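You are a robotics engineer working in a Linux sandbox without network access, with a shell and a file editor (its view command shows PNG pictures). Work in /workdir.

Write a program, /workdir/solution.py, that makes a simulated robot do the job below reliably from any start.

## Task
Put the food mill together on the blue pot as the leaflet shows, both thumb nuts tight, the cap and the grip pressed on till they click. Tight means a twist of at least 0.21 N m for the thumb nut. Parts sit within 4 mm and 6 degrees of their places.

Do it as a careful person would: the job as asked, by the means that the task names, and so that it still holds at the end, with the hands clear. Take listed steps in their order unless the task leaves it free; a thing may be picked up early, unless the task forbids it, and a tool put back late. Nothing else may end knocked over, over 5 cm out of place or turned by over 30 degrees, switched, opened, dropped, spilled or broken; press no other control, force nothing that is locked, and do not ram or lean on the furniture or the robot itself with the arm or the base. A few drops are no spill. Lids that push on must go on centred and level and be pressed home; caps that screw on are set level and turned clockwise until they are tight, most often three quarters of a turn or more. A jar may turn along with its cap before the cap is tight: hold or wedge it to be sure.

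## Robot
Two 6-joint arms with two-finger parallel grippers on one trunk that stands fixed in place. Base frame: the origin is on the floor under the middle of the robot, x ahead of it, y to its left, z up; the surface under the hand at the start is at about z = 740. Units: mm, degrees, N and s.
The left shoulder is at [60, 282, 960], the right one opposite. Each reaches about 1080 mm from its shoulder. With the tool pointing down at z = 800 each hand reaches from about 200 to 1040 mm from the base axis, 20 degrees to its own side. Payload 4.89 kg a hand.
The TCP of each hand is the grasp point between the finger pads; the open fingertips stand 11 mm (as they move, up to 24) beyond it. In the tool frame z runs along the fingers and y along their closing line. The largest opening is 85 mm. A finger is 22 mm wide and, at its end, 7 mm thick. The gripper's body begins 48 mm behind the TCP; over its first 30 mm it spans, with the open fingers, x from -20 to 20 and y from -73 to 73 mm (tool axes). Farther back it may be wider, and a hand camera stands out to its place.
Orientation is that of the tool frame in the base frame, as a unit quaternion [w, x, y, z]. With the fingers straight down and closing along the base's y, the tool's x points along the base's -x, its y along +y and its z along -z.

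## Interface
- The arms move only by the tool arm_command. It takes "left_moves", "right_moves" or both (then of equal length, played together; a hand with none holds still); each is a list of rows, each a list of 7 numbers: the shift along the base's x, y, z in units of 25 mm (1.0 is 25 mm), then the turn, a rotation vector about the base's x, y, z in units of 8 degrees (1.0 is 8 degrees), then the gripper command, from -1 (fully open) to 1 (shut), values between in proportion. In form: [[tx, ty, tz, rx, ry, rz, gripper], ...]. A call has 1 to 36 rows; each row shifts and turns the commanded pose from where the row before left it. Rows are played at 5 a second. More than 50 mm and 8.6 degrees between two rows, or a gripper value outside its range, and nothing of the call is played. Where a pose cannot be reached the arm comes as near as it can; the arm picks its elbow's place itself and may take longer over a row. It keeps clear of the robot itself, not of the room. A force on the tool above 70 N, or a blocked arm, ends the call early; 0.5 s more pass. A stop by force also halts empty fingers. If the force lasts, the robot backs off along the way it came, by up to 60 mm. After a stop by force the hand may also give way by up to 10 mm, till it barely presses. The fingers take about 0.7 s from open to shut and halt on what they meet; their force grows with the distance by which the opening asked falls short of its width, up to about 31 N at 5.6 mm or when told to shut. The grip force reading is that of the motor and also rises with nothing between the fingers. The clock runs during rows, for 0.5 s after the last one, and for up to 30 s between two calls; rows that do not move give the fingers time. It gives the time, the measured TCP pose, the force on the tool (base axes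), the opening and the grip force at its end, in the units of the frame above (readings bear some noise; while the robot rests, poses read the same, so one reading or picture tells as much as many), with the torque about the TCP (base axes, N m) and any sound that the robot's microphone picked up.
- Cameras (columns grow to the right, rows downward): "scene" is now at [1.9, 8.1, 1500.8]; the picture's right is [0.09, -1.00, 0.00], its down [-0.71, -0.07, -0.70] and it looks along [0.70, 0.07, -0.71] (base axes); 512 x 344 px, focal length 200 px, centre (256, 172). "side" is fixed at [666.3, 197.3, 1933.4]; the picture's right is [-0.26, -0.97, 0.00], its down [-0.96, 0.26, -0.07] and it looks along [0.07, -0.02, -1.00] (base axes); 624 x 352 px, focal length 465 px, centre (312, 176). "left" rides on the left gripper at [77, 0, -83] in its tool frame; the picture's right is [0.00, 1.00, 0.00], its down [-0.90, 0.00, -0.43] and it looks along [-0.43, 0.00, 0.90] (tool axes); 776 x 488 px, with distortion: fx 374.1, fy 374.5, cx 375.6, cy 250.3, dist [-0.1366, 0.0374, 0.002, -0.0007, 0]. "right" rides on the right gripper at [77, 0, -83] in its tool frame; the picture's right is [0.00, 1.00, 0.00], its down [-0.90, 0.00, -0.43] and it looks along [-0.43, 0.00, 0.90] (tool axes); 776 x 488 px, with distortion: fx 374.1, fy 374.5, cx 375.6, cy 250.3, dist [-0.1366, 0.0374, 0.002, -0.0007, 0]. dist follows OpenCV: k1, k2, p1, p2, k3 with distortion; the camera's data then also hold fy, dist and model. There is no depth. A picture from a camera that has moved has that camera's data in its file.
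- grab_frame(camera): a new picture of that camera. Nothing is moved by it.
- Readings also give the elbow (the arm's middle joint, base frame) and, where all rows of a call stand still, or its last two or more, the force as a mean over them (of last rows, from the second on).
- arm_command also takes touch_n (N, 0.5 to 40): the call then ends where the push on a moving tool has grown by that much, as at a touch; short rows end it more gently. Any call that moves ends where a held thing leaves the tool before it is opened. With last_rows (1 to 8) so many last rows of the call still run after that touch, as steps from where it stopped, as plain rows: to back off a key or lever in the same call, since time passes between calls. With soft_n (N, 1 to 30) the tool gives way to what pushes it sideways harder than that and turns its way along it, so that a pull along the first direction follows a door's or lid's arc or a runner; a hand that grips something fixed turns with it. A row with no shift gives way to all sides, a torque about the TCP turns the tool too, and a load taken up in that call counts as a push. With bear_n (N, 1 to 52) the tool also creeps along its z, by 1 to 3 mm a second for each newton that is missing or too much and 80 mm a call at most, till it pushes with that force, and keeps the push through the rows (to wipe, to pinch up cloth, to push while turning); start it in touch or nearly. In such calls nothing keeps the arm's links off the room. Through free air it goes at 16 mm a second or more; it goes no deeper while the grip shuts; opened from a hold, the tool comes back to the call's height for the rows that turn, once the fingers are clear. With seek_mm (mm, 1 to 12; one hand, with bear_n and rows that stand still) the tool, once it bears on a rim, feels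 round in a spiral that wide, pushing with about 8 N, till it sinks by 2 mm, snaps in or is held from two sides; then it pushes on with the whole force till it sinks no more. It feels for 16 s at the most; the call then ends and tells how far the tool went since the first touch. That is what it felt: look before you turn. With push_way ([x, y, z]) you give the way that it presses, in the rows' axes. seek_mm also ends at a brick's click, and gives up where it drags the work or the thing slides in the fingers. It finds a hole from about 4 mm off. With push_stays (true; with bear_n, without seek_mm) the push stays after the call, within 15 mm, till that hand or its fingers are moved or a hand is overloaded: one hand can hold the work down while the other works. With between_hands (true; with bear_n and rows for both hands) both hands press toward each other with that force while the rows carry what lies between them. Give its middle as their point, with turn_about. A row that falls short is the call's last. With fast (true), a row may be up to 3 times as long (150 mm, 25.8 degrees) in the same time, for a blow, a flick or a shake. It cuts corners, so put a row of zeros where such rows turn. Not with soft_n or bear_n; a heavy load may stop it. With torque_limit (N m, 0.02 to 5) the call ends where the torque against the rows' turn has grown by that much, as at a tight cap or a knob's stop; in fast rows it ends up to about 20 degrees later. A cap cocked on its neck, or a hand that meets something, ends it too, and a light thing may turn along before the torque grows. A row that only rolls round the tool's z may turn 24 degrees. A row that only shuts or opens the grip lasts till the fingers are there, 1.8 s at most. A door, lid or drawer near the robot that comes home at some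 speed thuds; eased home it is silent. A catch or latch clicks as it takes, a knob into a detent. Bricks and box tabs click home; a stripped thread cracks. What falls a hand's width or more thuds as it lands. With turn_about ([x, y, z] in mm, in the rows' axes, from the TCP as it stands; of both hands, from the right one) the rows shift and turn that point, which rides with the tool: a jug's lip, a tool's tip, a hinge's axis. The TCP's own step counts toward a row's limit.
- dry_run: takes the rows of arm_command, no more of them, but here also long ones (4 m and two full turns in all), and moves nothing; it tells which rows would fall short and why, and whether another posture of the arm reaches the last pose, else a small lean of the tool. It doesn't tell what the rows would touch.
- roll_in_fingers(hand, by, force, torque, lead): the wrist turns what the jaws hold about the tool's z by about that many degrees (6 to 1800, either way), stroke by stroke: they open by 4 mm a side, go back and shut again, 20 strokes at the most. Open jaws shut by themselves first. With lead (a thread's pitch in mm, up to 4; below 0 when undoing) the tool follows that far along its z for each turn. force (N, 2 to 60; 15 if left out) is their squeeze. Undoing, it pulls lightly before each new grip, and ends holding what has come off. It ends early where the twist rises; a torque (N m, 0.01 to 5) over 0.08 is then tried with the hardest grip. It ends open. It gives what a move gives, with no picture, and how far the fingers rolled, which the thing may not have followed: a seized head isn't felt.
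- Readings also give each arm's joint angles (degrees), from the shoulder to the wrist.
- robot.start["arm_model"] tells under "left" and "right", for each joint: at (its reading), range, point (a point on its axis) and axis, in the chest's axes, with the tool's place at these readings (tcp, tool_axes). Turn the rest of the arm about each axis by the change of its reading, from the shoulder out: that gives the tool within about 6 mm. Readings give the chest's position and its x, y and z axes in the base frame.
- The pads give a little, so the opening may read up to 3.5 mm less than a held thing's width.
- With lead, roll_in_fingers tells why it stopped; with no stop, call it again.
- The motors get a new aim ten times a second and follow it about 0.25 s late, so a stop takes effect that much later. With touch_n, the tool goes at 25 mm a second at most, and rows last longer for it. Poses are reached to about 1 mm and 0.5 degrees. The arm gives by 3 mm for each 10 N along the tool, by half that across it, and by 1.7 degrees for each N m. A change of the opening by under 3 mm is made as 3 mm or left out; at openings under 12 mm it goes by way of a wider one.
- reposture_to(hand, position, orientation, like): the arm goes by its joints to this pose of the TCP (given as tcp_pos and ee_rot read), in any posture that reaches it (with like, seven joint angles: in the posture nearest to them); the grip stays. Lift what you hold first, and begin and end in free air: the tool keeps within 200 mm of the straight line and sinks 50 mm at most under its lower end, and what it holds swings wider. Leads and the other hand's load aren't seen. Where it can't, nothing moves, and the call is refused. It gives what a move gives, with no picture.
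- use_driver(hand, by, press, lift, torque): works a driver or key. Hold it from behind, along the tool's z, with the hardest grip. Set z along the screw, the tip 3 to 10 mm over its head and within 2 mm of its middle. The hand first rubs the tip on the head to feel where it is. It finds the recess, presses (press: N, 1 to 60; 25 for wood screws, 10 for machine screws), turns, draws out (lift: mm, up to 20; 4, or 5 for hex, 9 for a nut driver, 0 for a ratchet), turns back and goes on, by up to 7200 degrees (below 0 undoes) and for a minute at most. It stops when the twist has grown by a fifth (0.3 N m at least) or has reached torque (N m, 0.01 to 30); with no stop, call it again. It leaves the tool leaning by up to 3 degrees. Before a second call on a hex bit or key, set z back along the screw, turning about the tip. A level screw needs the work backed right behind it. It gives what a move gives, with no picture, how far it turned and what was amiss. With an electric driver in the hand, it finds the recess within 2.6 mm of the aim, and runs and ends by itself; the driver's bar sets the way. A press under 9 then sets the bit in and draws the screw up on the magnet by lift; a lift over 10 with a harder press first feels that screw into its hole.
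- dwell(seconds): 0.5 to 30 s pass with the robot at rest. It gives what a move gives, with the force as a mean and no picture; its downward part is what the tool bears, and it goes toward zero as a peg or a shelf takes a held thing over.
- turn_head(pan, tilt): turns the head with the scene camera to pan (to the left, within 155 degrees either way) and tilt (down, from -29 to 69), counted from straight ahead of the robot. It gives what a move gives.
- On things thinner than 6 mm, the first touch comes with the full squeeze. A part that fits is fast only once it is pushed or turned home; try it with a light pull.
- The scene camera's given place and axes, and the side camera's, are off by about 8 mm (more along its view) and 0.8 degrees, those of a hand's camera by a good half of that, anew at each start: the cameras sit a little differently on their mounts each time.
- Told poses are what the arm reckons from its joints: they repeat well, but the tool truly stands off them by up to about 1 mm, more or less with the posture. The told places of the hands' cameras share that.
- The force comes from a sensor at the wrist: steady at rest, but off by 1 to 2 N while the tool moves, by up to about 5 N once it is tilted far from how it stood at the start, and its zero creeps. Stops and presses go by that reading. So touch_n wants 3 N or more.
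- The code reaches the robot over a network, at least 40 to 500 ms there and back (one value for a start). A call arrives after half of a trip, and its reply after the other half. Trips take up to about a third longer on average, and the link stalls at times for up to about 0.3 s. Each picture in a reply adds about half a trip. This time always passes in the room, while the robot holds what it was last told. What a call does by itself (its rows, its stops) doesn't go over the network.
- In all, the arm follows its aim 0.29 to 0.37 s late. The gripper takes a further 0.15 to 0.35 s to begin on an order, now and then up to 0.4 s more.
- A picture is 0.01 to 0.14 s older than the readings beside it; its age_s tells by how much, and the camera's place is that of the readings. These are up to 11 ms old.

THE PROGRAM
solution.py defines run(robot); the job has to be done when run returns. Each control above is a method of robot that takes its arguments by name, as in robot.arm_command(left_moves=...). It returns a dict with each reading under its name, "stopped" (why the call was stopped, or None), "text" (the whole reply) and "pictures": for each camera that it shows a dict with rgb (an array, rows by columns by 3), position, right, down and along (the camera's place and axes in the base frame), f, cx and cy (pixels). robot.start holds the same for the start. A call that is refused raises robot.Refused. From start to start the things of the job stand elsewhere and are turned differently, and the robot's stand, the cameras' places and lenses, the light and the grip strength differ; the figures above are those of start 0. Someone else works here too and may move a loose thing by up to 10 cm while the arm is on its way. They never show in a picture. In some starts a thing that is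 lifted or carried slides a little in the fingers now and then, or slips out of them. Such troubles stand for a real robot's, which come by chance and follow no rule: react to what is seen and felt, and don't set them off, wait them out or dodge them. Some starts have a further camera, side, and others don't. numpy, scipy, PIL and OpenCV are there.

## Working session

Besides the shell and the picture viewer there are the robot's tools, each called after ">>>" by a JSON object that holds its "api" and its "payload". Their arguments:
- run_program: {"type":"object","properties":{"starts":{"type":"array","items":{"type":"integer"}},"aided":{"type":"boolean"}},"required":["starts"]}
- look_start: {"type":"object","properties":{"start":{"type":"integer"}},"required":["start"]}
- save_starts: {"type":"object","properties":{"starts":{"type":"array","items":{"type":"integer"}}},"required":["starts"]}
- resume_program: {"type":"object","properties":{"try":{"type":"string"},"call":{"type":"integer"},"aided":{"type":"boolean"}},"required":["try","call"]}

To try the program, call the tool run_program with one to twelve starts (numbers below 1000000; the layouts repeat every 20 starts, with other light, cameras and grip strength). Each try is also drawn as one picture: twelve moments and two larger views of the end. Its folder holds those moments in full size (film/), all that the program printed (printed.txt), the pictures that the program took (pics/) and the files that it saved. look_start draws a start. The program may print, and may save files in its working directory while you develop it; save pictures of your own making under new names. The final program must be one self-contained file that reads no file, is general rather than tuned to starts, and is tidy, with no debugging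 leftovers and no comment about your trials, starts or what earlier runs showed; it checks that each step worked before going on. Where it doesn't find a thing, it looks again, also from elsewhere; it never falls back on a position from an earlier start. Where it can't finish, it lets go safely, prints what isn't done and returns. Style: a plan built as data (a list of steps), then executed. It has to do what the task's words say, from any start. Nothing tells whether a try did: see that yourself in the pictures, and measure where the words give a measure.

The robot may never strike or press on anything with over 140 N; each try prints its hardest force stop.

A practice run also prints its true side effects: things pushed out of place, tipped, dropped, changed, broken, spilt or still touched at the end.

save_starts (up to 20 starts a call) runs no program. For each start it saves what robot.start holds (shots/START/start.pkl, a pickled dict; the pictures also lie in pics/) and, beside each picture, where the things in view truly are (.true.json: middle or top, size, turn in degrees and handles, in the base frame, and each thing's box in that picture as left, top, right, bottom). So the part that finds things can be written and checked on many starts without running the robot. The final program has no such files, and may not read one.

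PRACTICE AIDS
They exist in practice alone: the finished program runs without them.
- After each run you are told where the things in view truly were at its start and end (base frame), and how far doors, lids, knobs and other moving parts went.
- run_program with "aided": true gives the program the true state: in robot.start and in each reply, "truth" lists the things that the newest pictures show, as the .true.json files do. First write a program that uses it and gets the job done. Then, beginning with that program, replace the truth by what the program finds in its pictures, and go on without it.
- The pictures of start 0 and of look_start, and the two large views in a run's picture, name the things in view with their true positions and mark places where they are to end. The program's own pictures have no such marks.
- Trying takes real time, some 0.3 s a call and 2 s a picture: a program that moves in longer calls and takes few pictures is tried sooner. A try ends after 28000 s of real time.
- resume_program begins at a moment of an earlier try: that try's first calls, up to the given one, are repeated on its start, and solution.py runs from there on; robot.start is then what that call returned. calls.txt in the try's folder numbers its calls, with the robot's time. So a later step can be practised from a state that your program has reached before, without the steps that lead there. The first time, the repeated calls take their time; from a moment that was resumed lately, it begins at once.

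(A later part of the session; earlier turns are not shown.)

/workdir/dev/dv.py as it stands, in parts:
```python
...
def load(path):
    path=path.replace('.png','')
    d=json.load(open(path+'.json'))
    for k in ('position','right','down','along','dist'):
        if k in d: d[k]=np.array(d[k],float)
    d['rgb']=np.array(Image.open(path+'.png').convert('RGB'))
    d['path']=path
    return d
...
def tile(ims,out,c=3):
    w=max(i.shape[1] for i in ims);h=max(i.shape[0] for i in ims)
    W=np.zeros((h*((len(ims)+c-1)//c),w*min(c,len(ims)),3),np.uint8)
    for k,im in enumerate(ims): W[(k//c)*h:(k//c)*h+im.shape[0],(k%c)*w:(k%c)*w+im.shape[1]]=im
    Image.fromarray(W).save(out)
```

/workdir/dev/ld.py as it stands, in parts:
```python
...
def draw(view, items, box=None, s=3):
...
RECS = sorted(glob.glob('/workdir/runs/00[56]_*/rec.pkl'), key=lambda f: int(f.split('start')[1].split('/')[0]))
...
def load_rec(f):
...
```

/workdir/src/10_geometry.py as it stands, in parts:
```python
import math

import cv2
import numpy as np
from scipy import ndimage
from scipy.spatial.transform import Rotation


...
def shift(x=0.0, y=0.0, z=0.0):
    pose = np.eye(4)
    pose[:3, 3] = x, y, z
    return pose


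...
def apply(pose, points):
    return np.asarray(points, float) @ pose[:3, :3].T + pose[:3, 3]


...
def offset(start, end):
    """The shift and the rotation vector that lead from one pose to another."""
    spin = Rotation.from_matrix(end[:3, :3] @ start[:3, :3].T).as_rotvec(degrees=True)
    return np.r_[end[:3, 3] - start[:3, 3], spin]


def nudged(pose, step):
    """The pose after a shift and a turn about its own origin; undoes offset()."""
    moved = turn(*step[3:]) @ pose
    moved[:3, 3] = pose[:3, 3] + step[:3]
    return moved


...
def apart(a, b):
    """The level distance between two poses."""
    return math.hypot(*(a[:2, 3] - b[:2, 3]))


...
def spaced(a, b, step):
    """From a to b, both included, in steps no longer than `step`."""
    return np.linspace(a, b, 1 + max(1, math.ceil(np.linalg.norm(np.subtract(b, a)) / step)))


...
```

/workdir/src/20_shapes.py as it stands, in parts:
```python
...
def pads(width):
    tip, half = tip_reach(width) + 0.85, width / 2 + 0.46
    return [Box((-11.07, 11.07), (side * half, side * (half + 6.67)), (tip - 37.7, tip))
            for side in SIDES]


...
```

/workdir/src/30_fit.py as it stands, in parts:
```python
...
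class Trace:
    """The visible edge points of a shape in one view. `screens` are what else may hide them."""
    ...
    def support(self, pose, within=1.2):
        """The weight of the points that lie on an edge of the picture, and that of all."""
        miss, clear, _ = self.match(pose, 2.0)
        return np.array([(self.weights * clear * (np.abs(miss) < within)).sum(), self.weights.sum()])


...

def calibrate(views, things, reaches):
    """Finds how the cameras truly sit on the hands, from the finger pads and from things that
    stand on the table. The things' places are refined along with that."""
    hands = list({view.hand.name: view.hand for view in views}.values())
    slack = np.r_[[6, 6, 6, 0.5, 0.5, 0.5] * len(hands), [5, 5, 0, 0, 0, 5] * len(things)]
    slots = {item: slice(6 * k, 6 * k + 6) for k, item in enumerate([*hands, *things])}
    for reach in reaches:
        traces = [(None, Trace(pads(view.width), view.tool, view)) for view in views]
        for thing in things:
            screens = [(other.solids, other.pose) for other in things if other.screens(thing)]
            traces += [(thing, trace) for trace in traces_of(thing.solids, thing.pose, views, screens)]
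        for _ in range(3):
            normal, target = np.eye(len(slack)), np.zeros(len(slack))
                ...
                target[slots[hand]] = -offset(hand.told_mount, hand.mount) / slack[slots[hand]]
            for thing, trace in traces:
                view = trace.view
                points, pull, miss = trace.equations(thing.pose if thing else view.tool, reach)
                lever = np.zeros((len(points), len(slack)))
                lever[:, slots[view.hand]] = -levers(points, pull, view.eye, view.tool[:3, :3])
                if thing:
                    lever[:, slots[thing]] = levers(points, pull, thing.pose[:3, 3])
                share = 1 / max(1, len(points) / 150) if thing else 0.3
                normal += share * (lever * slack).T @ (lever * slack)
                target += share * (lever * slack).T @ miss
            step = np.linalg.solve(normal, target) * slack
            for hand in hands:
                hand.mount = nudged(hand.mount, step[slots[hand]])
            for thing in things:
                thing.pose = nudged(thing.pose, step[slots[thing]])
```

```bash
cd /workdir && export OMP_NUM_THREADS=1 OPENBLAS_NUM_THREADS=1 && head -c 1500 runs/006_start84/calls.txt; echo; cat > /tmp/a.py <<'E'
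exec(open('/workdir/dev/ld.py').read())
res=pickle.load(open('dev/cal.pkl','rb'))
f=RECS[4]
hands,views,truth=load_rec(f)
for h in hands: hands[h].mount=res[f][0][h]
P=res[f][1]
for v in views: print(v.hand.name,v.focal,v.centre,v.lens,v.tool[:3,3])
ims=[draw(views[k],[(SHAPES[n.rstrip('2')],p) for n,p in P.items()]+[(pads(85.2),views[k].tool)],None,2)[::-1,::-1] for k in (4,)]
dv.tile(ims,'pics/m.png',1)
E
python3 /tmp/a.py
```

```text
1 1.6 s arm_command
2 1.9 s grab_frame
3 2.3 s grab_frame
4 4.9 s arm_command
5 5.2 s grab_frame
6 5.6 s grab_frame
7 8.4 s arm_command
8 8.6 s grab_frame
9 9.0 s grab_frame
10 11.2 s arm_command
11 11.5 s grab_frame
12 11.9 s grab_frame
13 15.9 s arm_command
14 16.2 s grab_frame
15 16.6 s grab_frame
16 20.6 s arm_command
17 20.9 s grab_frame
18 21.2 s grab_frame
19 25.3 s arm_command
20 25.5 s grab_frame
21 25.9 s grab_frame

left [374.1 374.5] [375.6 250.3] [-0.14  0.04  0.   -0.    0.  ] [ 601.16  329.11 1099.78]
right [374.1 374.5] [375.6 250.3] [-0.14  0.04  0.   -0.    0.  ] [ 601.08 -198.98 1099.8 ]
left [374.1 374.5] [375.6 250.3] [-0.14  0.04  0.   -0.    0.  ] [ 790.14  539.17 1100.16]
right [374.1 374.5] [375.6 250.3] [-0.14  0.04  0.   -0.    0.  ] [ 791.15 -229.23 1099.77]
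left [374.1 374.5] [375.6 250.3] [-0.14  0.04  0.   -0.    0.  ] [ 790.79  219.2  1099.8 ]
right [374.1 374.5] [375.6 250.3] [-0.14  0.04  0.   -0.    0.  ] [ 600.84 -329.   1099.76]
left [374.1 374.5] [375.6 250.3] [-0.14  0.04  0.   -0.    0.  ] [722.19 212.35 974.28]
right [374.1 374.5] [375.6 250.3] [-0.14  0.04  0.   -0.    0.  ] [ 666.31 -219.36  920.83]
left [374.1 374.5] [375.6 250.3] [-0.14  0.04  0.   -0.    0.  ] [770.03 179.08 974.21]
right [374.1 374.5] [375.6 250.3] [-0.14  0.04  0.   -0.    0.  ] [ 704.71 -247.75  921.3 ]
left [374.1 374.5] [375.6 250.3] [-0.14  0.04  0.   -0.    0.  ] [722.62 212.27 974.66]
right [374.1 374.5] [375.6 250.3] [-0.14  0.04  0.   -0.    0.  ] [ 665.83 -219.18  920.55]
left [374.1 374.5] [375.6 250.3] [-0.14  0.04  0.   -0.    0.  ] [769.44 245.42 974.65]
right [374.1 374.5] [375.6 250.3] [-0.14  0.04  0.   -0.    0.  ] [ 704.49 -193.73  920.76]
```

View /workdir/pics/m.png

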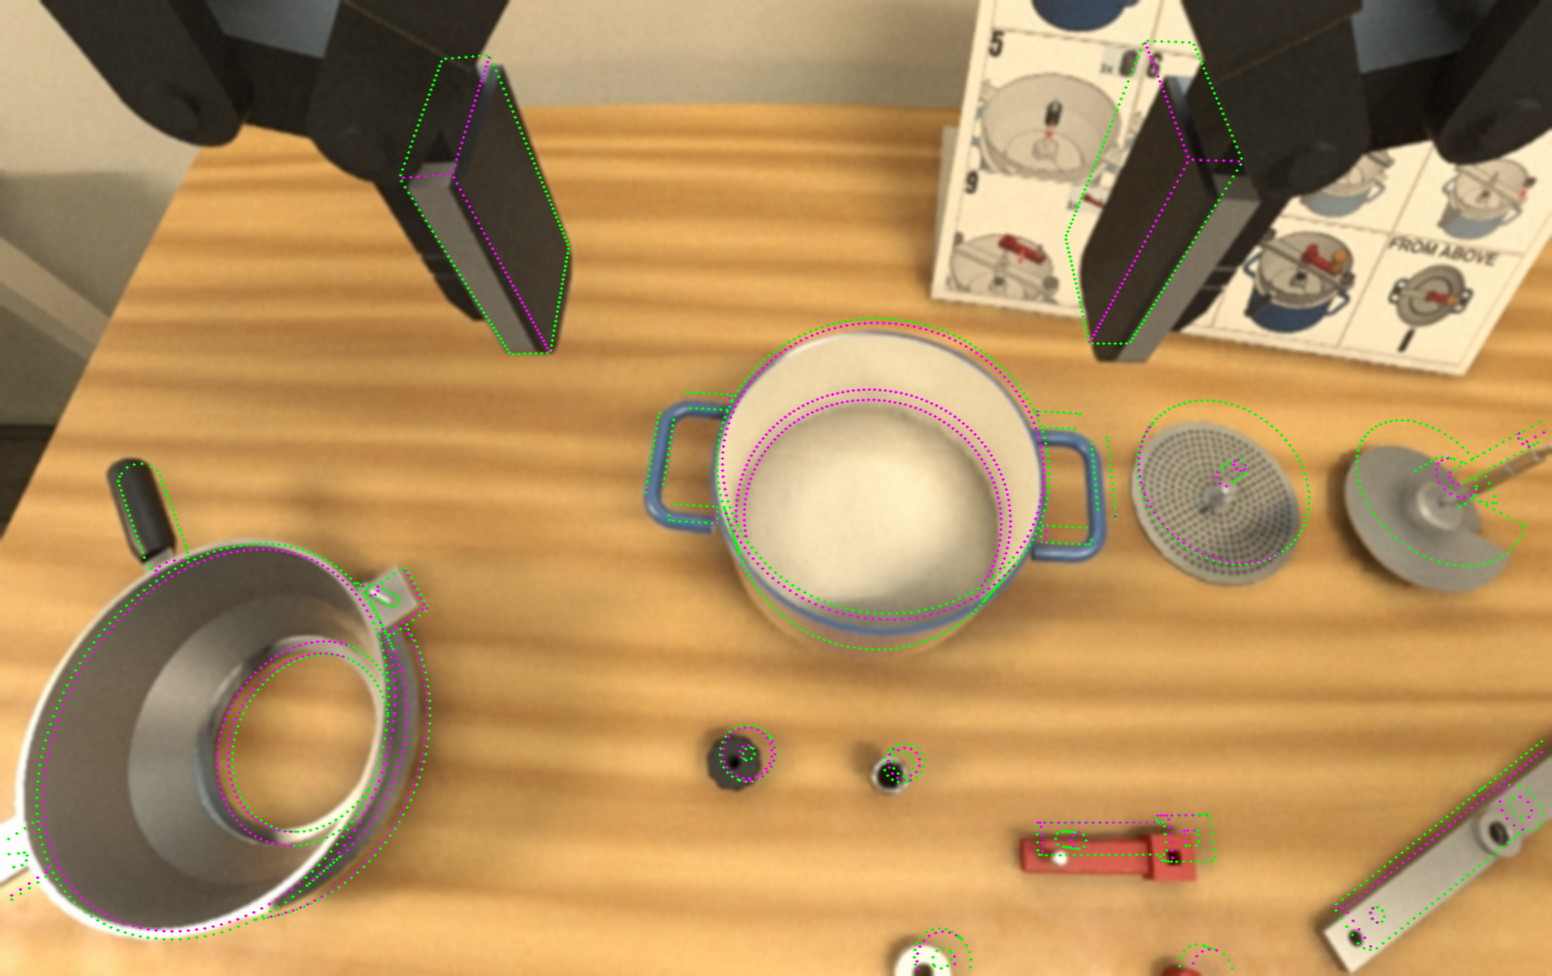

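```bash
cd /workdir && export OMP_NUM_THREADS=1 OPENBLAS_NUM_THREADS=1 && python3 - <<'E'
s=open('src/30_fit.py').read()
s=s.replace("[6, 6, 6, 0.5, 0.5, 0.5]","[6, 6, 6, 0.7, 0.7, 0.7]")
s+='''

def seat_camera(hand, views):
    """A first calibration from the finger pads alone: the best of several beginnings."""
    def attempt(start):
        hand.mount = hand.told_mount @ shift(*start)
        calibrate(views[:1], [], (12, 6, 3))
        good, total = sum(Trace(pads(view.width), view.tool, view).support(view.tool) for view in views)
        return good / total, hand.mount

    starts = itertools.product((-6, -2, 2, 6), (-6, 0, 6), (-12, -4, 4, 12))
    hand.mount = max(map(attempt, starts), key=lambda result: result[0])[1]
    calibrate(views, [], (3, 1.5))
'''
open('src/30_fit.py','w').write(s)
s=open('src/10_geometry.py').read()
s=s.replace("import math\n","import itertools\nimport math\n",1)
open('src/10_geometry.py','w').write(s)
E
cat > dev/cal.py <<'E'
exec(open('/workdir/dev/ld.py').read())
import time
class Th:
    def __init__(s,n,p): s.name=n; s.solids=SHAPES[n.rstrip('2')]; s.pose=p.copy()
    def screens(s,o): return s is not o and s.name in('pot','bowl','sweeper') and apart(s.pose,o.pose)<300
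res={}
for f in RECS:
    hands,views,truth=load_rec(f)
    t0=time.time()
    for h in hands: seat_camera(hands[h],[v for v in views[:6] if v.hand.name==h])
    m0={h:hands[h].mount.copy() for h in hands}
    th=[Th(n,p) for n,p in truth.items() if n not in('grip','leaflet')]
    calibrate(views[:6],th,(8,5,3,1.5))
    t1=time.time()-t0
    m1={h:hands[h].mount.copy() for h in hands}
    e1=np.array([offset(truth[t.name],t.pose)[:2] for t in th])
    calibrate(views,th,(3,2,1.5))
    e2=np.array([offset(truth[t.name],t.pose)[:2] for t in th])
    print(f[-18:-8],'%.1fs'%t1,'e1',e1.mean(0),abs(e1).max(0),'e2',e2.mean(0),abs(e2).max(0))
    for h in hands:
        g=sum(Trace(pads(85.2),v.tool,v).support(v.tool) for v in views if v.hand.name==h)
        print('   ',h[0],offset(hands[h].told_mount,hands[h].mount),'pads',offset(hands[h].mount,m0[h]),'six',offset(hands[h].mount,m1[h]),'%.2f'%(g[0]/g[1]))
    res[f]=({h:hands[h].mount for h in hands},{t.name:t.pose for t in th})
pickle.dump(res,open('/workdir/dev/cal.pkl','wb'))
E
python3 dev/cal.py
```

```text
005_start0 3.2s e1 [-0.85 -1.26] [1.69 2.87] e2 [-0.49 -0.51] [1.32 2.33]
    l [-0.81 -0.19  8.45  0.2  -0.03 -0.12] pads [-0.2  -0.56  4.06 -0.13  0.16 -0.22] six [-0.06  0.25  1.05  0.12  0.05  0.06] 0.66
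    r [-0.8   2.01 -6.77  0.38  0.25  0.03] pads [-0.05 -0.29  2.18 -0.11  0.06 -0.07] six [-0.13  0.23 -0.11  0.09  0.12  0.05] 0.72
05_start21 3.3s e1 [-0.38  0.11] [0.83 0.83] e2 [0.07 0.65] [0.4  1.29]
    l [ 5.75  0.67 -5.26  0.53  0.34 -0.22] pads [ 0.12  0.04  2.82 -0.26 -0.11  0.21] six [-0.09  0.07 -0.09  0.07  0.06 -0.01] 0.72
    r [-3.35  2.31  6.   -0.16  0.02 -0.01] pads [-0.1  -0.26 -0.18 -0.03  0.1  -0.13] six [-0.02  0.01 -0.06  0.07  0.02 -0.04] 0.81
06_start42 3.4s e1 [-1.29  1.02] [2.79 3.38] e2 [-0.95  1.3 ] [3.34 4.52]
    l [-5.34 -0.99 -4.63 -0.11  0.48 -0.31] pads [ 0.47 -0.14 -0.56  0.65 -0.37 -0.54] six [ 0.08  0.22  0.22  0.12 -0.06  0.04] 0.51
    r [ 0.12 -0.51 -2.51  0.15  0.13 -0.63] pads [-0.06  0.13 -0.08  0.03  0.05  0.05] six [-0.11 -0.03 -0.14 -0.03  0.09 -0.  ] 0.74
06_start63 3.3s e1 [ 0.73 -0.94] [2.97 2.62] e2 [ 0.74 -0.67] [3.38 2.6 ]
    l [ -0.02   1.02 -12.56  -0.49  -0.68  -0.11] pads [-0.22  0.1  -0.05  0.11  0.16 -0.03] six [ 0.02  0.13  0.04  0.04 -0.02  0.04] 0.67
    r [-5.49 -2.38  6.65 -0.1  -0.37 -0.33] pads [-0.16 -0.15 -0.09 -0.    0.13 -0.1 ] six [-0.02  0.04 -0.05 -0.02  0.03  0.02] 0.76
06_start84 3.3s e1 [-1.63  1.75] [2.79 3.84] e2 [-1.17  1.33] [3.07 3.93]
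    l [ 2.57  4.56 -6.04 -0.12  0.15 -0.95] pads [-0.38  0.49 -0.3   0.24  0.28  0.08] six [-0.12  0.1  -0.17 -0.05  0.08  0.09] 0.41
    r [-0.76  6.13 -2.65 -0.11  0.19 -0.16] pads [ 0.01 -0.21  0.03  0.05  0.01 -0.16] six [-0.23  0.08 -0.38 -0.09  0.16  0.1 ] 0.77
6_start105 3.2s e1 [-0.19 -0.73] [0.73 1.51] e2 [ 0.4  -0.31] [0.77 0.79]
    l [-6.43  3.06  7.35  0.3  -0.17 -0.23] pads [-0.08 -0.3   2.37 -0.03  0.09 -0.15] six [-0.07  0.06  0.37  0.07  0.07 -0.01] 0.79
    r [ 2.15 -1.17 -0.27  0.52 -0.25  0.01] pads [-0.17 -0.15 -0.21 -0.04  0.12 -0.07] six [-0.06 -0.01 -0.07  0.02  0.04 -0.03] 0.74
6_start126 3.4s e1 [ 0.42 -0.09] [2.11 1.36] e2 [0.32 0.4 ] [1.98 1.16]
    l [-1.57  2.54  6.79 -0.27  0.21  0.12] pads [-0.02 -0.91 -1.27  0.32  0.07 -0.68] six [ 0.01  0.01 -0.19  0.06 -0.01 -0.02] 0.73
    r [ 0.93 -3.86  9.64  0.08  0.16 -0.25] pads [-0.91  3.15  1.98 -0.03  0.08  1.37] six [ 0.05  0.1  -0.03  0.08 -0.04  0.01] 0.76
6_start147 3.4s e1 [0.1  0.67] [0.56 1.85] e2 [0.07 0.86] [0.94 1.9 ]
    l [-2.06 -7.37  3.5  -0.29  0.08 -0.33] pads [ 0.03 -0.02 -0.23  0.2  -0.04 -0.13] six [-0.05 -0.1  -0.09  0.03  0.03 -0.07] 0.69
    r [-5.35  1.77  7.32  0.39 -0.29 -0.29] pads [-0.24  0.79  1.47 -0.15  0.19  0.53] six [ 0.09 -0.08  1.09 -0.06 -0.08 -0.01] 0.78
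6_start168 3.5s e1 [ 0.46 -0.26] [1.12 0.78] e2 [ 0.44 -0.27] [1.05 0.72]
    l [-1.57 -1.42 -0.5  -0.35 -0.27 -0.16] pads [-0.02 -1.35  3.81  0.37 -0.04 -0.99] six [-0.05 -0.16  0.65  0.05  0.03 -0.12] 0.58
    r [-2.18 -2.09  8.38 -0.37  0.56  0.05] pads [-0.09 -0.23  2.52  0.06  0.08 -0.16] six [ 0.1  -0.21  0.99 -0.05 -0.09 -0.08] 0.71
6_start189 3.5s e1 [-0.17 -0.25] [0.67 6.33] e2 [0.06 0.19] [0.33 7.41]
    l [-1.06 -0.51  6.17 -0.15  0.04  0.24] pads [-0.18 -1.05 -1.53  0.52  0.14 -0.91] six [-0.02  0.15 -0.04  0.06  0.03  0.04] 0.75
    r [-5.16  0.88  2.19  0.27 -0.1  -0.17] pads [-1.25  0.95 -0.33  0.65  0.22 -0.28] six [-0.01  0.03 -0.01  0.07  0.02 -0.03] 0.80
6_start210 3.8s e1 [-0.66 -1.36] [0.95 2.27] e2 [-0.96 -0.9 ] [2.38 1.87]
    l [-3.4   0.09 -3.17 -0.14 -0.43 -0.2 ] pads [-0.32  0.82 -1.21 -0.08  0.23  0.51] six [ 0.09  0.43 -0.05  0.06 -0.07  0.19] 0.73
    r [-0.91  1.23 -2.12 -0.16 -0.61  0.31] pads [-0.27 -0.31 -0.33 -0.13  0.21 -0.09] six [-0.12  0.27 -0.22  0.04  0.1   0.11] 0.73
6_start231 3.6s e1 [-0.18 -0.37] [3.22 2.98] e2 [ 0.35 -0.27] [1.99 2.26]
    l [-5.3   4.09  8.49 -0.2  -0.44 -0.34] pads [-0.55  1.64  1.33 -0.09  0.3   0.96] six [-0.15  0.79  0.47  0.02  0.06  0.41] 0.52
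    r [ 1.61 -1.1  -5.98  0.15 -0.16 -0.21] pads [-0.28 -1.    0.87  0.16  0.18 -0.65] six [-0.14 -0.1  -0.18 -0.    0.1  -0.05] 0.73
6_start252 3.5s e1 [-1.01 -2.24] [1.59 3.12] e2 [-0.63 -1.61] [1.1  2.36]
    l [ 2.19  1.38 -1.8  -0.39  0.07 -0.23] pads [-0.15  0.12 -0.03  0.13  0.13 -0.04] six [-0.06  0.19  0.    0.06  0.04  0.06] 0.72
    r [ 2.65  6.63 -7.26  0.77  0.42  0.37] pads [ 0.55 -1.06 -4.25 -0.28 -0.35 -0.36] six [-0.22  0.24 -1.37  0.12  0.14  0.04] 0.49
6_start273 3.5s e1 [ 0.39 -0.88] [0.86 1.72] e2 [0.11 0.08] [0.75 1.61]
    l [-2.97 -3.97  3.81  0.12  0.35 -0.12] pads [-0.07  0.24 -0.16  0.13  0.08  0.04] six [ 0.07  0.34 -0.03  0.13 -0.04  0.1 ] 0.76
    r [ 1.74 -2.26  2.93 -0.37  0.16 -0.27] pads [-0.17 -0.12 -0.03  0.04  0.13 -0.09] six [ 0.01  0.27 -0.13  0.14 -0.    0.05] 0.76
```

```bash
cd /workdir && export OMP_NUM_THREADS=1 OPENBLAS_NUM_THREADS=1 && cat > /tmp/a.py <<'E'
exec(open('/workdir/dev/ld.py').read())
ims=[]
for f in RECS:
    hands,views,truth=load_rec(f)
    for h in hands:
        m=np.max([v.image for v in views[:6] if v.hand.name==h],0).clip(0,255).astype(np.uint8)[::-1,::-1]
        ims.append(np.hstack([m[10:215,190:320],m[10:215,500:630]]))
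dv.tile(ims,'pics/m.png',7)
E
python3 /tmp/a.py
```

```text
(no output)
```

View /workdir/pics/m.png

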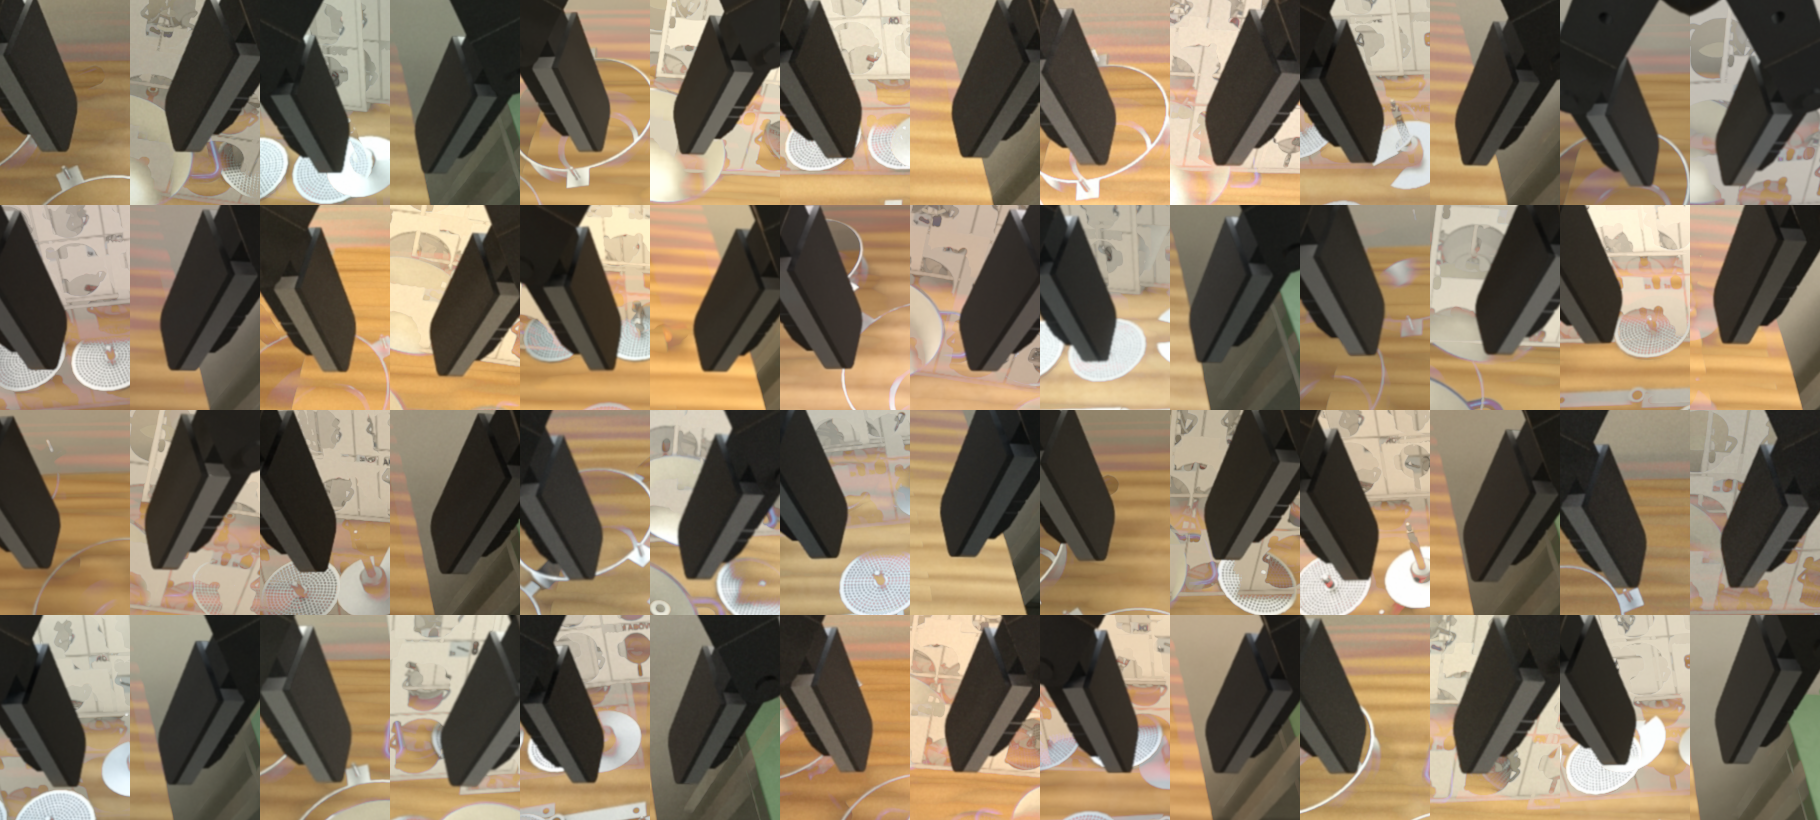

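```bash
cd /workdir && export OMP_NUM_THREADS=1 OPENBLAS_NUM_THREADS=1 && python3 - <<'E'
s=open('src/30_fit.py').read()
s=s[:s.index('def seat_camera')]+'''def seat_camera(hand, views):
    """A first calibration, from the outline of the finger pads: they are dark in every view."""
    brightest = np.max([view.image[..., 0] for view in views], 0)
    dark = brightest < 0.55 * np.median(brightest)
    outside = ndimage.distance_transform_edt(~dark) - ndimage.distance_transform_edt(dark)
    outline = []
    for pad in pads(views[0].width):
        (far, _, back), (near, _, tip) = pad.low, pad.high
        inner, outer = sorted((pad.low[1], pad.high[1]), key=abs)
        corners = [(far, inner, back), (far, inner, tip), (near, inner, tip), (near, outer, tip),
                   (near, outer, tip - 7)]
        outline += [spaced(a, b, 1.0) for a, b in zip(corners, corners[1:])]

    def misses(step):
        hand.mount = nudged(hand.told_mount, step * MOUNT_SLACK)
        pixels = views[0].pixels(apply(views[0].tool, np.vstack(outline)))
        return np.r_[ndimage.map_coordinates(outside, pixels.T[::-1], order=1, mode="nearest"), 2 * step]

    step = np.zeros(6)
    for scale in (8.0, 3.0, 1.0):
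        step = least_squares(misses, step, loss="cauchy", f_scale=scale).x
    misses(step)
'''
s=s.replace("[6, 6, 6, 0.7, 0.7, 0.7] * len(hands)","np.tile(MOUNT_SLACK, len(hands))")
s=s.replace("def calibrate(","MOUNT_SLACK = np.array([5, 5, 7, 0.5, 0.5, 0.5])\n\n\ndef calibrate(")
open('src/30_fit.py','w').write(s)
s=open('src/10_geometry.py').read()
s=s.replace("from scipy import ndimage\n","from scipy import ndimage\nfrom scipy.optimize import least_squares\n",1)
open('src/10_geometry.py','w').write(s)
E
python3 dev/cal.py
```

```text
005_start0 1.6s e1 [1.04 0.39] [9.36 0.98] e2 [0.89 0.66] [9.35 1.42]
    l [-0.86 -0.47  5.54 -0.08 -0.01 -0.1 ] pads [-1.12 -1.11 -0.08  0.06  0.99 -0.66] six [ 0.    0.06  0.01  0.04 -0.    0.01] 0.80
    r [-2.48  0.4  -8.5  -0.02  1.49 -0.55] pads [-0.43 -0.24  0.23  0.02  0.45 -0.12] six [-0.24  0.   -0.1  -0.02  0.16  0.03] 0.70
05_start21 1.6s e1 [6.63 0.84] [11.27  2.73] e2 [6.49 0.91] [11.81  3.05]
    l [ 5.68  0.63 -5.26  0.56  0.39 -0.26] pads [-2.15  0.62 -0.95  0.16  1.61  0.2 ] six [-0.05  0.16 -0.1   0.    0.03  0.09] 0.72
    r [-3.34  2.17  5.94 -0.18  0.03 -0.08] pads [-1.08 -1.35  0.13 -0.31  0.95 -0.52] six [-0.06  0.13  0.09 -0.05  0.05  0.1 ] 0.81
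06_start42 1.6s e1 [0.92 0.42] [5.91 1.72] e2 [0.59 0.44] [5.86 1.47]
    l [-6.07  0.19  2.73  0.28  1.1   0.07] pads [-0.65 -0.34 -0.1  -0.04  0.67 -0.19] six [-0.12 -0.11 -0.11 -0.03  0.1  -0.04] 0.81
    r [ 0.13 -0.48 -2.5   0.15  0.12 -0.61] pads [-1.29  0.9   0.06  0.07  1.02  0.44] six [ 0.06  0.07  0.04  0.   -0.04  0.03] 0.74
06_start63 1.8s e1 [ 2.25 -0.19] [3.14 2.28] e2 [ 1.38 -0.48] [2.51 1.86]
    l [ -7.06   1.76 -18.33  -0.33   4.16   0.3 ] pads [-1.14 -0.01 -0.28  0.14  0.64 -0.32] six [-0.1  -0.09  0.18  0.02  0.01 -0.12] 0.43
    r [-5.48 -2.21  6.58 -0.11 -0.37 -0.22] pads [-0.51  1.06  0.87  0.07  0.42  0.51] six [ 0.2  -0.06  0.44 -0.06 -0.17 -0.  ] 0.75
06_start84 1.6s e1 [13.9  -0.63] [16.37  3.33] e2 [14.06 -0.63] [16.5   3.34]
    l [-5.24  2.63 -6.1  -0.04  2.71 -0.73] pads [-3.19 -0.13 -1.93  0.15  2.54 -0.24] six [-0.08 -0.07  0.03 -0.08  0.07  0.02] 0.66
    r [-0.72  6.51 -2.5   0.12  0.14 -0.13] pads [-2.62 -0.83 -1.2  -0.24  2.04 -0.23] six [-0.08  0.13 -0.05  0.03  0.05  0.05] 0.78
6_start105 1.5s e1 [ 0.38 -0.2 ] [0.79 1.  ] e2 [0.67 0.07] [0.93 1.02]
    l [-6.41  2.89  7.31  0.27 -0.18 -0.31] pads [-0.19  0.06  0.92  0.31  0.3  -0.22] six [-0.04  0.05 -0.03  0.03  0.04  0.01] 0.79
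    r [ 1.   -1.79 -1.51  0.34  0.65 -0.21] pads [-0.99  0.1  -0.58  0.04  0.99  0.1 ] six [-0.19 -0.06 -0.19 -0.01  0.15 -0.04] 0.74
6_start126 1.5s e1 [3.39 0.99] [8.58 2.27] e2 [2.82 1.12] [8.22 2.11]
    l [-3.23  2.56  4.77 -0.18  1.62  0.1 ] pads [-0.71  0.59  0.5   0.24  0.74  0.13] six [-0.03 -0.08  0.06  0.01  0.02 -0.06] 0.74
    r [ 0.94 -3.87  9.18  0.04  0.17 -0.22] pads [-1.29  0.32 -0.88 -0.02  1.11  0.18] six [ 0.1   0.03  0.11  0.03 -0.11 -0.  ] 0.78
6_start147 1.5s e1 [0.71 0.79] [2.81 1.71] e2 [0.35 0.85] [2.86 2.28]
    l [-3.84 -5.59  1.61  0.17  1.64  0.35] pads [-0.4  -0.27  0.06  0.12  0.39 -0.26] six [ 0.01 -0.15 -0.03 -0.03 -0.   -0.05] 0.63
    r [-5.36  1.77  7.25  0.4  -0.27 -0.3 ] pads [-0.52  0.51  0.78  0.09  0.38  0.24] six [ 0.07  0.03  0.27 -0.02 -0.06  0.02] 0.77
6_start168 1.6s e1 [-0.23  0.28] [3.88 0.76] e2 [-0.23 -0.  ] [4.13 1.39]
    l [-4.64 -0.55 -4.76 -0.03  1.97  0.07] pads [ 0.02 -0.12  1.21  0.07  0.13 -0.07] six [ 0.01 -0.09 -0.02 -0.03  0.02 -0.03] 0.66
    r [-2.23 -2.24  7.7  -0.35  0.61 -0.03] pads [-0.8   0.62  0.47  0.11  0.78  0.27] six [-0.   -0.05  0.35 -0.07  0.    0.  ] 0.82
6_start189 1.6s e1 [ 0.12 -0.89] [2.35 1.52] e2 [ 0.4  -0.58] [1.89 1.47]
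    l [-1.03 -0.5   6.38 -0.13  0.02  0.24] pads [-0.51 -0.32  1.07  0.13  0.48 -0.27] six [-0.06  0.14 -0.09  0.05  0.06  0.04] 0.79
    r [-5.16  0.9   2.2   0.28 -0.09 -0.17] pads [-1.06 -1.11 -0.87 -0.11  0.88 -0.5 ] six [-0.03 -0.01 -0.06  0.04  0.04 -0.03] 0.80
6_start210 1.6s e1 [ 5.43 -1.37] [10.28  6.81] e2 [ 4.34 -0.95] [9.56 6.4 ]
    l [-9.21  1.08 -8.6  -0.08  4.06  0.41] pads [-1.   -0.52 -0.2   0.04  0.84 -0.46] six [-0.01 -0.13  0.14  0.05 -0.02 -0.17] 0.46
    r [-0.91  1.52 -2.2  -0.19 -0.61  0.5 ] pads [-1.95 -0.8  -0.37 -0.39  1.37 -0.19] six [ 0.26  0.1   0.28  0.03 -0.21  0.03] 0.72
6_start231 1.5s e1 [1.06 0.06] [4.59 2.05] e2 [ 1.54 -0.03] [4.63 1.78]
    l [-8.4   3.14  1.04 -0.01  2.13 -1.06] pads [-0.28 -0.28  0.32  0.03  0.42 -0.15] six [-0.15  0.05 -0.14  0.01  0.12  0.02] 0.64
    r [ 1.6  -1.1  -5.99  0.15 -0.16 -0.21] pads [-1.46  0.28 -0.13 -0.11  1.03  0.23] six [-0.08 -0.03 -0.14 -0.01  0.07 -0.01] 0.73
6_start252 1.6s e1 [ 3.34 -0.27] [8.25 3.42] e2 [ 3.06 -0.61] [8.23 4.11]
    l [-0.56  2.36 -4.33  0.07  2.08 -0.05] pads [-0.51  0.1   0.46 -0.02  0.52  0.09] six [ 0.01 -0.23  0.2  -0.01  0.01 -0.11] 0.69
    r [ 3.05  6.22 -3.41  0.49  0.13  0.36] pads [-1.77 -0.96 -0.21 -0.46  1.25 -0.18] six [ 0.02 -0.13  0.08 -0.09 -0.03 -0.01] 0.75
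6_start273 1.6s e1 [ 1.57 -0.56] [6.35 1.66] e2 [1.18 0.37] [6.15 2.25]
    l [-2.97 -3.97  3.8   0.13  0.35 -0.12] pads [-1.18  0.33 -0.26  0.08  1.    0.1 ] six [ 0.08  0.29 -0.01  0.11 -0.05  0.08] 0.76
    r [ 1.74 -2.26  2.94 -0.37  0.16 -0.27] pads [-1.22  0.89 -0.4   0.08  1.01  0.42] six [ 0.03  0.29 -0.06  0.13 -0.02  0.07] 0.77
```

```bash
cd /workdir && export OMP_NUM_THREADS=1 OPENBLAS_NUM_THREADS=1 && python3 - <<'E'
s=open('src/30_fit.py').read()
s=s[:s.index('    def misses(step)')]+'''    def misses(step):
        hand.mount = hand.told_mount @ shift(*step[:3])
        pixels = views[0].pixels(apply(views[0].tool, np.vstack(outline)))
        return ndimage.map_coordinates(outside, pixels.T[::-1], order=1, mode="nearest") - step[3]

    step = np.zeros(4)      # the camera's shift, and by how much blur widens the outline
    for scale in (8.0, 3.0, 1.5):
        step = least_squares(misses, step, loss="cauchy", f_scale=scale).x
    misses(step)
'''
s=s.replace("if thing else 0.3","if thing else 0.6 / len(views)")
open('src/30_fit.py','w').write(s)
E
sed -i 's/(8,5,3,1.5)/(10,6,4,2.5,1.5)/' dev/cal.py; python3 dev/cal.py
```

```text
005_start0 1.8s e1 [-1.15 -0.04] [2.02 0.46] e2 [-0.27  0.33] [1.08 0.79]
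    l [-0.92 -0.39  5.66 -0.04  0.02 -0.1 ] pads [ 3.06  0.24 -3.    0.04 -0.02  0.1 ] six [-0.09  0.08 -0.3   0.03  0.1   0.04] 0.80
    r [-1.18  1.98 -6.8   0.36  0.3   0.06] pads [ 2.38 -0.74 -0.56 -0.36 -0.3  -0.06] six [ 0.21  0.1  -0.21  0.04  0.09 -0.01] 0.70
05_start21 1.8s e1 [-0.38  0.3 ] [0.75 1.05] e2 [0.04 0.84] [0.48 1.69]
    l [ 6.44  1.15 -5.49  0.54  0.26 -0.21] pads [ 1.82 -0.85 -0.63 -0.54 -0.26  0.21] six [-0.79 -0.47 -0.54  0.01  0.16 -0.02] 0.42
    r [-3.4   2.31  6.24 -0.18  0.02 -0.02] pads [ 3.02  0.28 -3.21  0.18 -0.02  0.02] six [ 0.01 -0.   -0.29  0.07  0.03 -0.03] 0.80
06_start42 1.7s e1 [-0.59 -0.54] [1.22 0.99] e2 [-0.57  0.28] [1.21 0.89]
    l [-4.43  0.05  3.76  0.17 -0.09 -0.01] pads [ 2.68 -0.35 -2.85 -0.17  0.09  0.01] six [-0.24 -0.07  0.18  0.08  0.04 -0.01] 0.67
    r [ 0.08 -0.49 -2.5   0.14  0.13 -0.6 ] pads [ 2.27  0.89 -1.56 -0.14 -0.13  0.6 ] six [ 0.08  0.15 -0.02  0.09 -0.02 -0.  ] 0.74
06_start63 1.7s e1 [ 1.12 -0.03] [5.44 4.13] e2 [ 1.03 -0.52] [6.48 3.58]
    l [ -0.12   1.03 -13.19  -0.51  -0.64  -0.12] pads [ 2.55  1.09 -4.45  0.51  0.64  0.12] six [-0.27 -0.4  -4.02 -0.13  0.2  -0.07] 0.58
    r [-5.33 -2.72  6.44 -0.14 -0.38 -0.33] pads [ 1.92  1.   -2.77  0.14  0.38  0.33] six [-0.16  0.36 -0.01 -0.02  0.02  0.05] 0.53
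06_start84 1.7s e1 [ 0.02 -0.72] [0.99 1.12] e2 [ 0.07 -0.28] [0.85 0.7 ]
    l [-2.28  2.8  -3.38 -0.01  0.47 -0.78] pads [ 4.27  1.41 -3.3   0.01 -0.47  0.78] six [ 0.07 -0.04 -0.28  0.03  0.01  0.01] 0.69
    r [-0.38  6.33 -1.74 -0.07  0.06  0.01] pads [ 2.61  0.4  -3.36  0.07 -0.06 -0.01] six [-0.39  0.37 -0.9   0.1   0.09  0.04] 0.62
6_start105 1.7s e1 [-0.11 -0.62] [0.57 1.12] e2 [ 0.45 -0.25] [0.96 0.81]
    l [-6.41  3.07  7.2   0.28 -0.17 -0.22] pads [ 1.73  0.11 -1.73 -0.28  0.17  0.22] six [-0.09  0.01 -0.03  0.05  0.08 -0.01] 0.77
    r [ 2.22 -1.29 -0.19  0.5  -0.25  0.02] pads [ 2.86 -0.89 -3.04 -0.5   0.25 -0.02] six [-0.15  0.12 -0.15  0.03  0.06 -0.03] 0.73
6_start126 1.6s e1 [ 0.59 -0.35] [1.17 1.02] e2 [0.52 0.2 ] [1.34 0.91]
    l [-1.67  2.99  7.46 -0.2   0.19  0.15] pads [ 3.54 -0.22 -3.67  0.2  -0.19 -0.15] six [ 0.11 -0.38 -0.77 -0.    0.   -0.02] 0.52
    r [ 0.81 -3.8   9.95  0.07  0.16 -0.22] pads [ 3.61  0.14 -3.7  -0.07 -0.16  0.22] six [ 0.13  0.09 -0.66  0.11 -0.01 -0.01] 0.68
6_start147 1.7s e1 [0.03 0.5 ] [0.51 1.5 ] e2 [0.1  0.87] [1.1  1.79]
    l [-2.1  -7.26  3.66 -0.28  0.07 -0.31] pads [ 3.15  0.7  -3.35  0.28 -0.07  0.31] six [-0.01 -0.13 -0.05  0.05  0.05 -0.07] 0.65
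    r [-5.43  1.77  7.    0.39 -0.25 -0.27] pads [ 1.42 -0.05 -1.61 -0.39  0.25  0.27] six [ 0.1   0.04  0.26  0.02 -0.05 -0.01] 0.72
6_start168 1.8s e1 [-0.02 -0.12] [0.84 0.97] e2 [0.7 0.1] [1.6  1.21]
    l [-1.45 -1.42 -1.6  -0.46 -0.3  -0.13] pads [ 2.22  0.82 -3.37  0.46  0.3   0.13] six [-0.34 -0.31 -0.4   0.05  0.2  -0.15] 0.70
    r [-2.29 -2.11  7.7  -0.37  0.61  0.09] pads [ 3.89  0.36 -2.23  0.37 -0.61 -0.09] six [ 0.05 -0.16 -0.    0.03 -0.   -0.14] 0.81
6_start189 1.8s e1 [-0.41 -0.85] [1.   1.35] e2 [ 0.13 -0.65] [0.83 1.35]
    l [-1.52 -0.19  5.96 -0.11  0.11  0.27] pads [ 3.39 -0.55 -2.27  0.11 -0.11 -0.27] six [ 0.36 -0.15 -0.45 -0.    0.03  0.02] 0.46
    r [-5.32  0.97  2.18  0.29 -0.07 -0.16] pads [ 3.59 -0.3  -4.34 -0.29  0.07  0.16] six [ 0.09 -0.08 -0.33  0.05  0.05 -0.05] 0.81
6_start210 1.7s e1 [ 0.77 -0.97] [9.53 1.88] e2 [ 0.47 -0.66] [8.86 1.72]
    l [-3.4   0.2  -3.16 -0.13 -0.49 -0.16] pads [ 2.57  0.47 -4.15  0.13  0.49  0.16] six [ 0.11  0.32 -0.43  0.03 -0.05  0.16] 0.73
    r [-0.91  1.21 -2.02 -0.17 -0.61  0.33] pads [ 1.25 -0.26 -2.66  0.17  0.61 -0.33] six [-0.08  0.34 -0.38  0.06  0.08  0.11] 0.73
6_start231 1.7s e1 [-0.82 -1.06] [1.53 1.95] e2 [-0.53 -0.45] [1.72 1.18]
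    l [-5.36  3.31  3.92 -0.1  -0.22 -0.89] pads [ 1.33  1.71 -1.94  0.1   0.22  0.89] six [-0.16  0.2  -0.19  0.05  0.03  0.12] 0.70
    r [ 1.59 -1.16 -5.5   0.14 -0.19 -0.24] pads [ 1.09  0.11 -1.83 -0.14  0.19  0.24] six [-0.09  0.2  -0.63  0.08  0.11  0.05] 0.69
6_start252 1.8s e1 [-0.32 -1.21] [0.8  1.92] e2 [-0.29 -0.91] [0.8  1.82]
    l [ 2.1   1.21 -1.59 -0.43  0.05 -0.32] pads [ 3.17  1.26 -2.96  0.43 -0.05  0.32] six [ 0.13  0.18 -0.01  0.01 -0.03  0.12] 0.73
    r [ 3.34  5.82 -3.02  0.51  0.07  0.23] pads [ 2.66 -0.99 -3.05 -0.51 -0.07 -0.23] six [-0.37  0.41 -0.54  0.04  0.14  0.09] 0.69
6_start273 1.9s e1 [ 0.43 -1.22] [1.11 1.76] e2 [ 0.16 -0.15] [0.75 0.82]
    l [-3.09 -3.81  3.91  0.14  0.35 -0.1 ] pads [ 3.46 -0.2  -2.5  -0.14 -0.35  0.1 ] six [ 0.2   0.21 -0.16  0.12 -0.05  0.09] 0.75
    r [ 1.72 -2.31  3.13 -0.38  0.15 -0.28] pads [ 3.46  0.99 -3.25  0.38 -0.15  0.28] six [ 0.    0.33 -0.64  0.18  0.02  0.06] 0.76
```

```bash
cd /workdir && export OMP_NUM_THREADS=1 OPENBLAS_NUM_THREADS=1 && cat > /tmp/a.py <<'E'
exec(open('/workdir/dev/ld.py').read())
res=pickle.load(open('dev/cal.pkl','rb'))
ims=[]
for i,h in ((0,'left'),(9,'right'),(1,'left')):
    f=RECS[i]
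    hands,views,truth=load_rec(f)
    for k in hands: hands[k].mount=res[f][0][k]
    v=[v for v in views if v.hand.name==h][3]
    v.image=255*(v.image.clip(0,255)/255)**.6
    for p in pads(85.2): ims.append(draw(v,[([p],v.tool)],'auto',3.4)[::-1,::-1])
dv.tile(ims,'pics/m.png',6)
E
python3 /tmp/a.py
```

```text
(no output)
```

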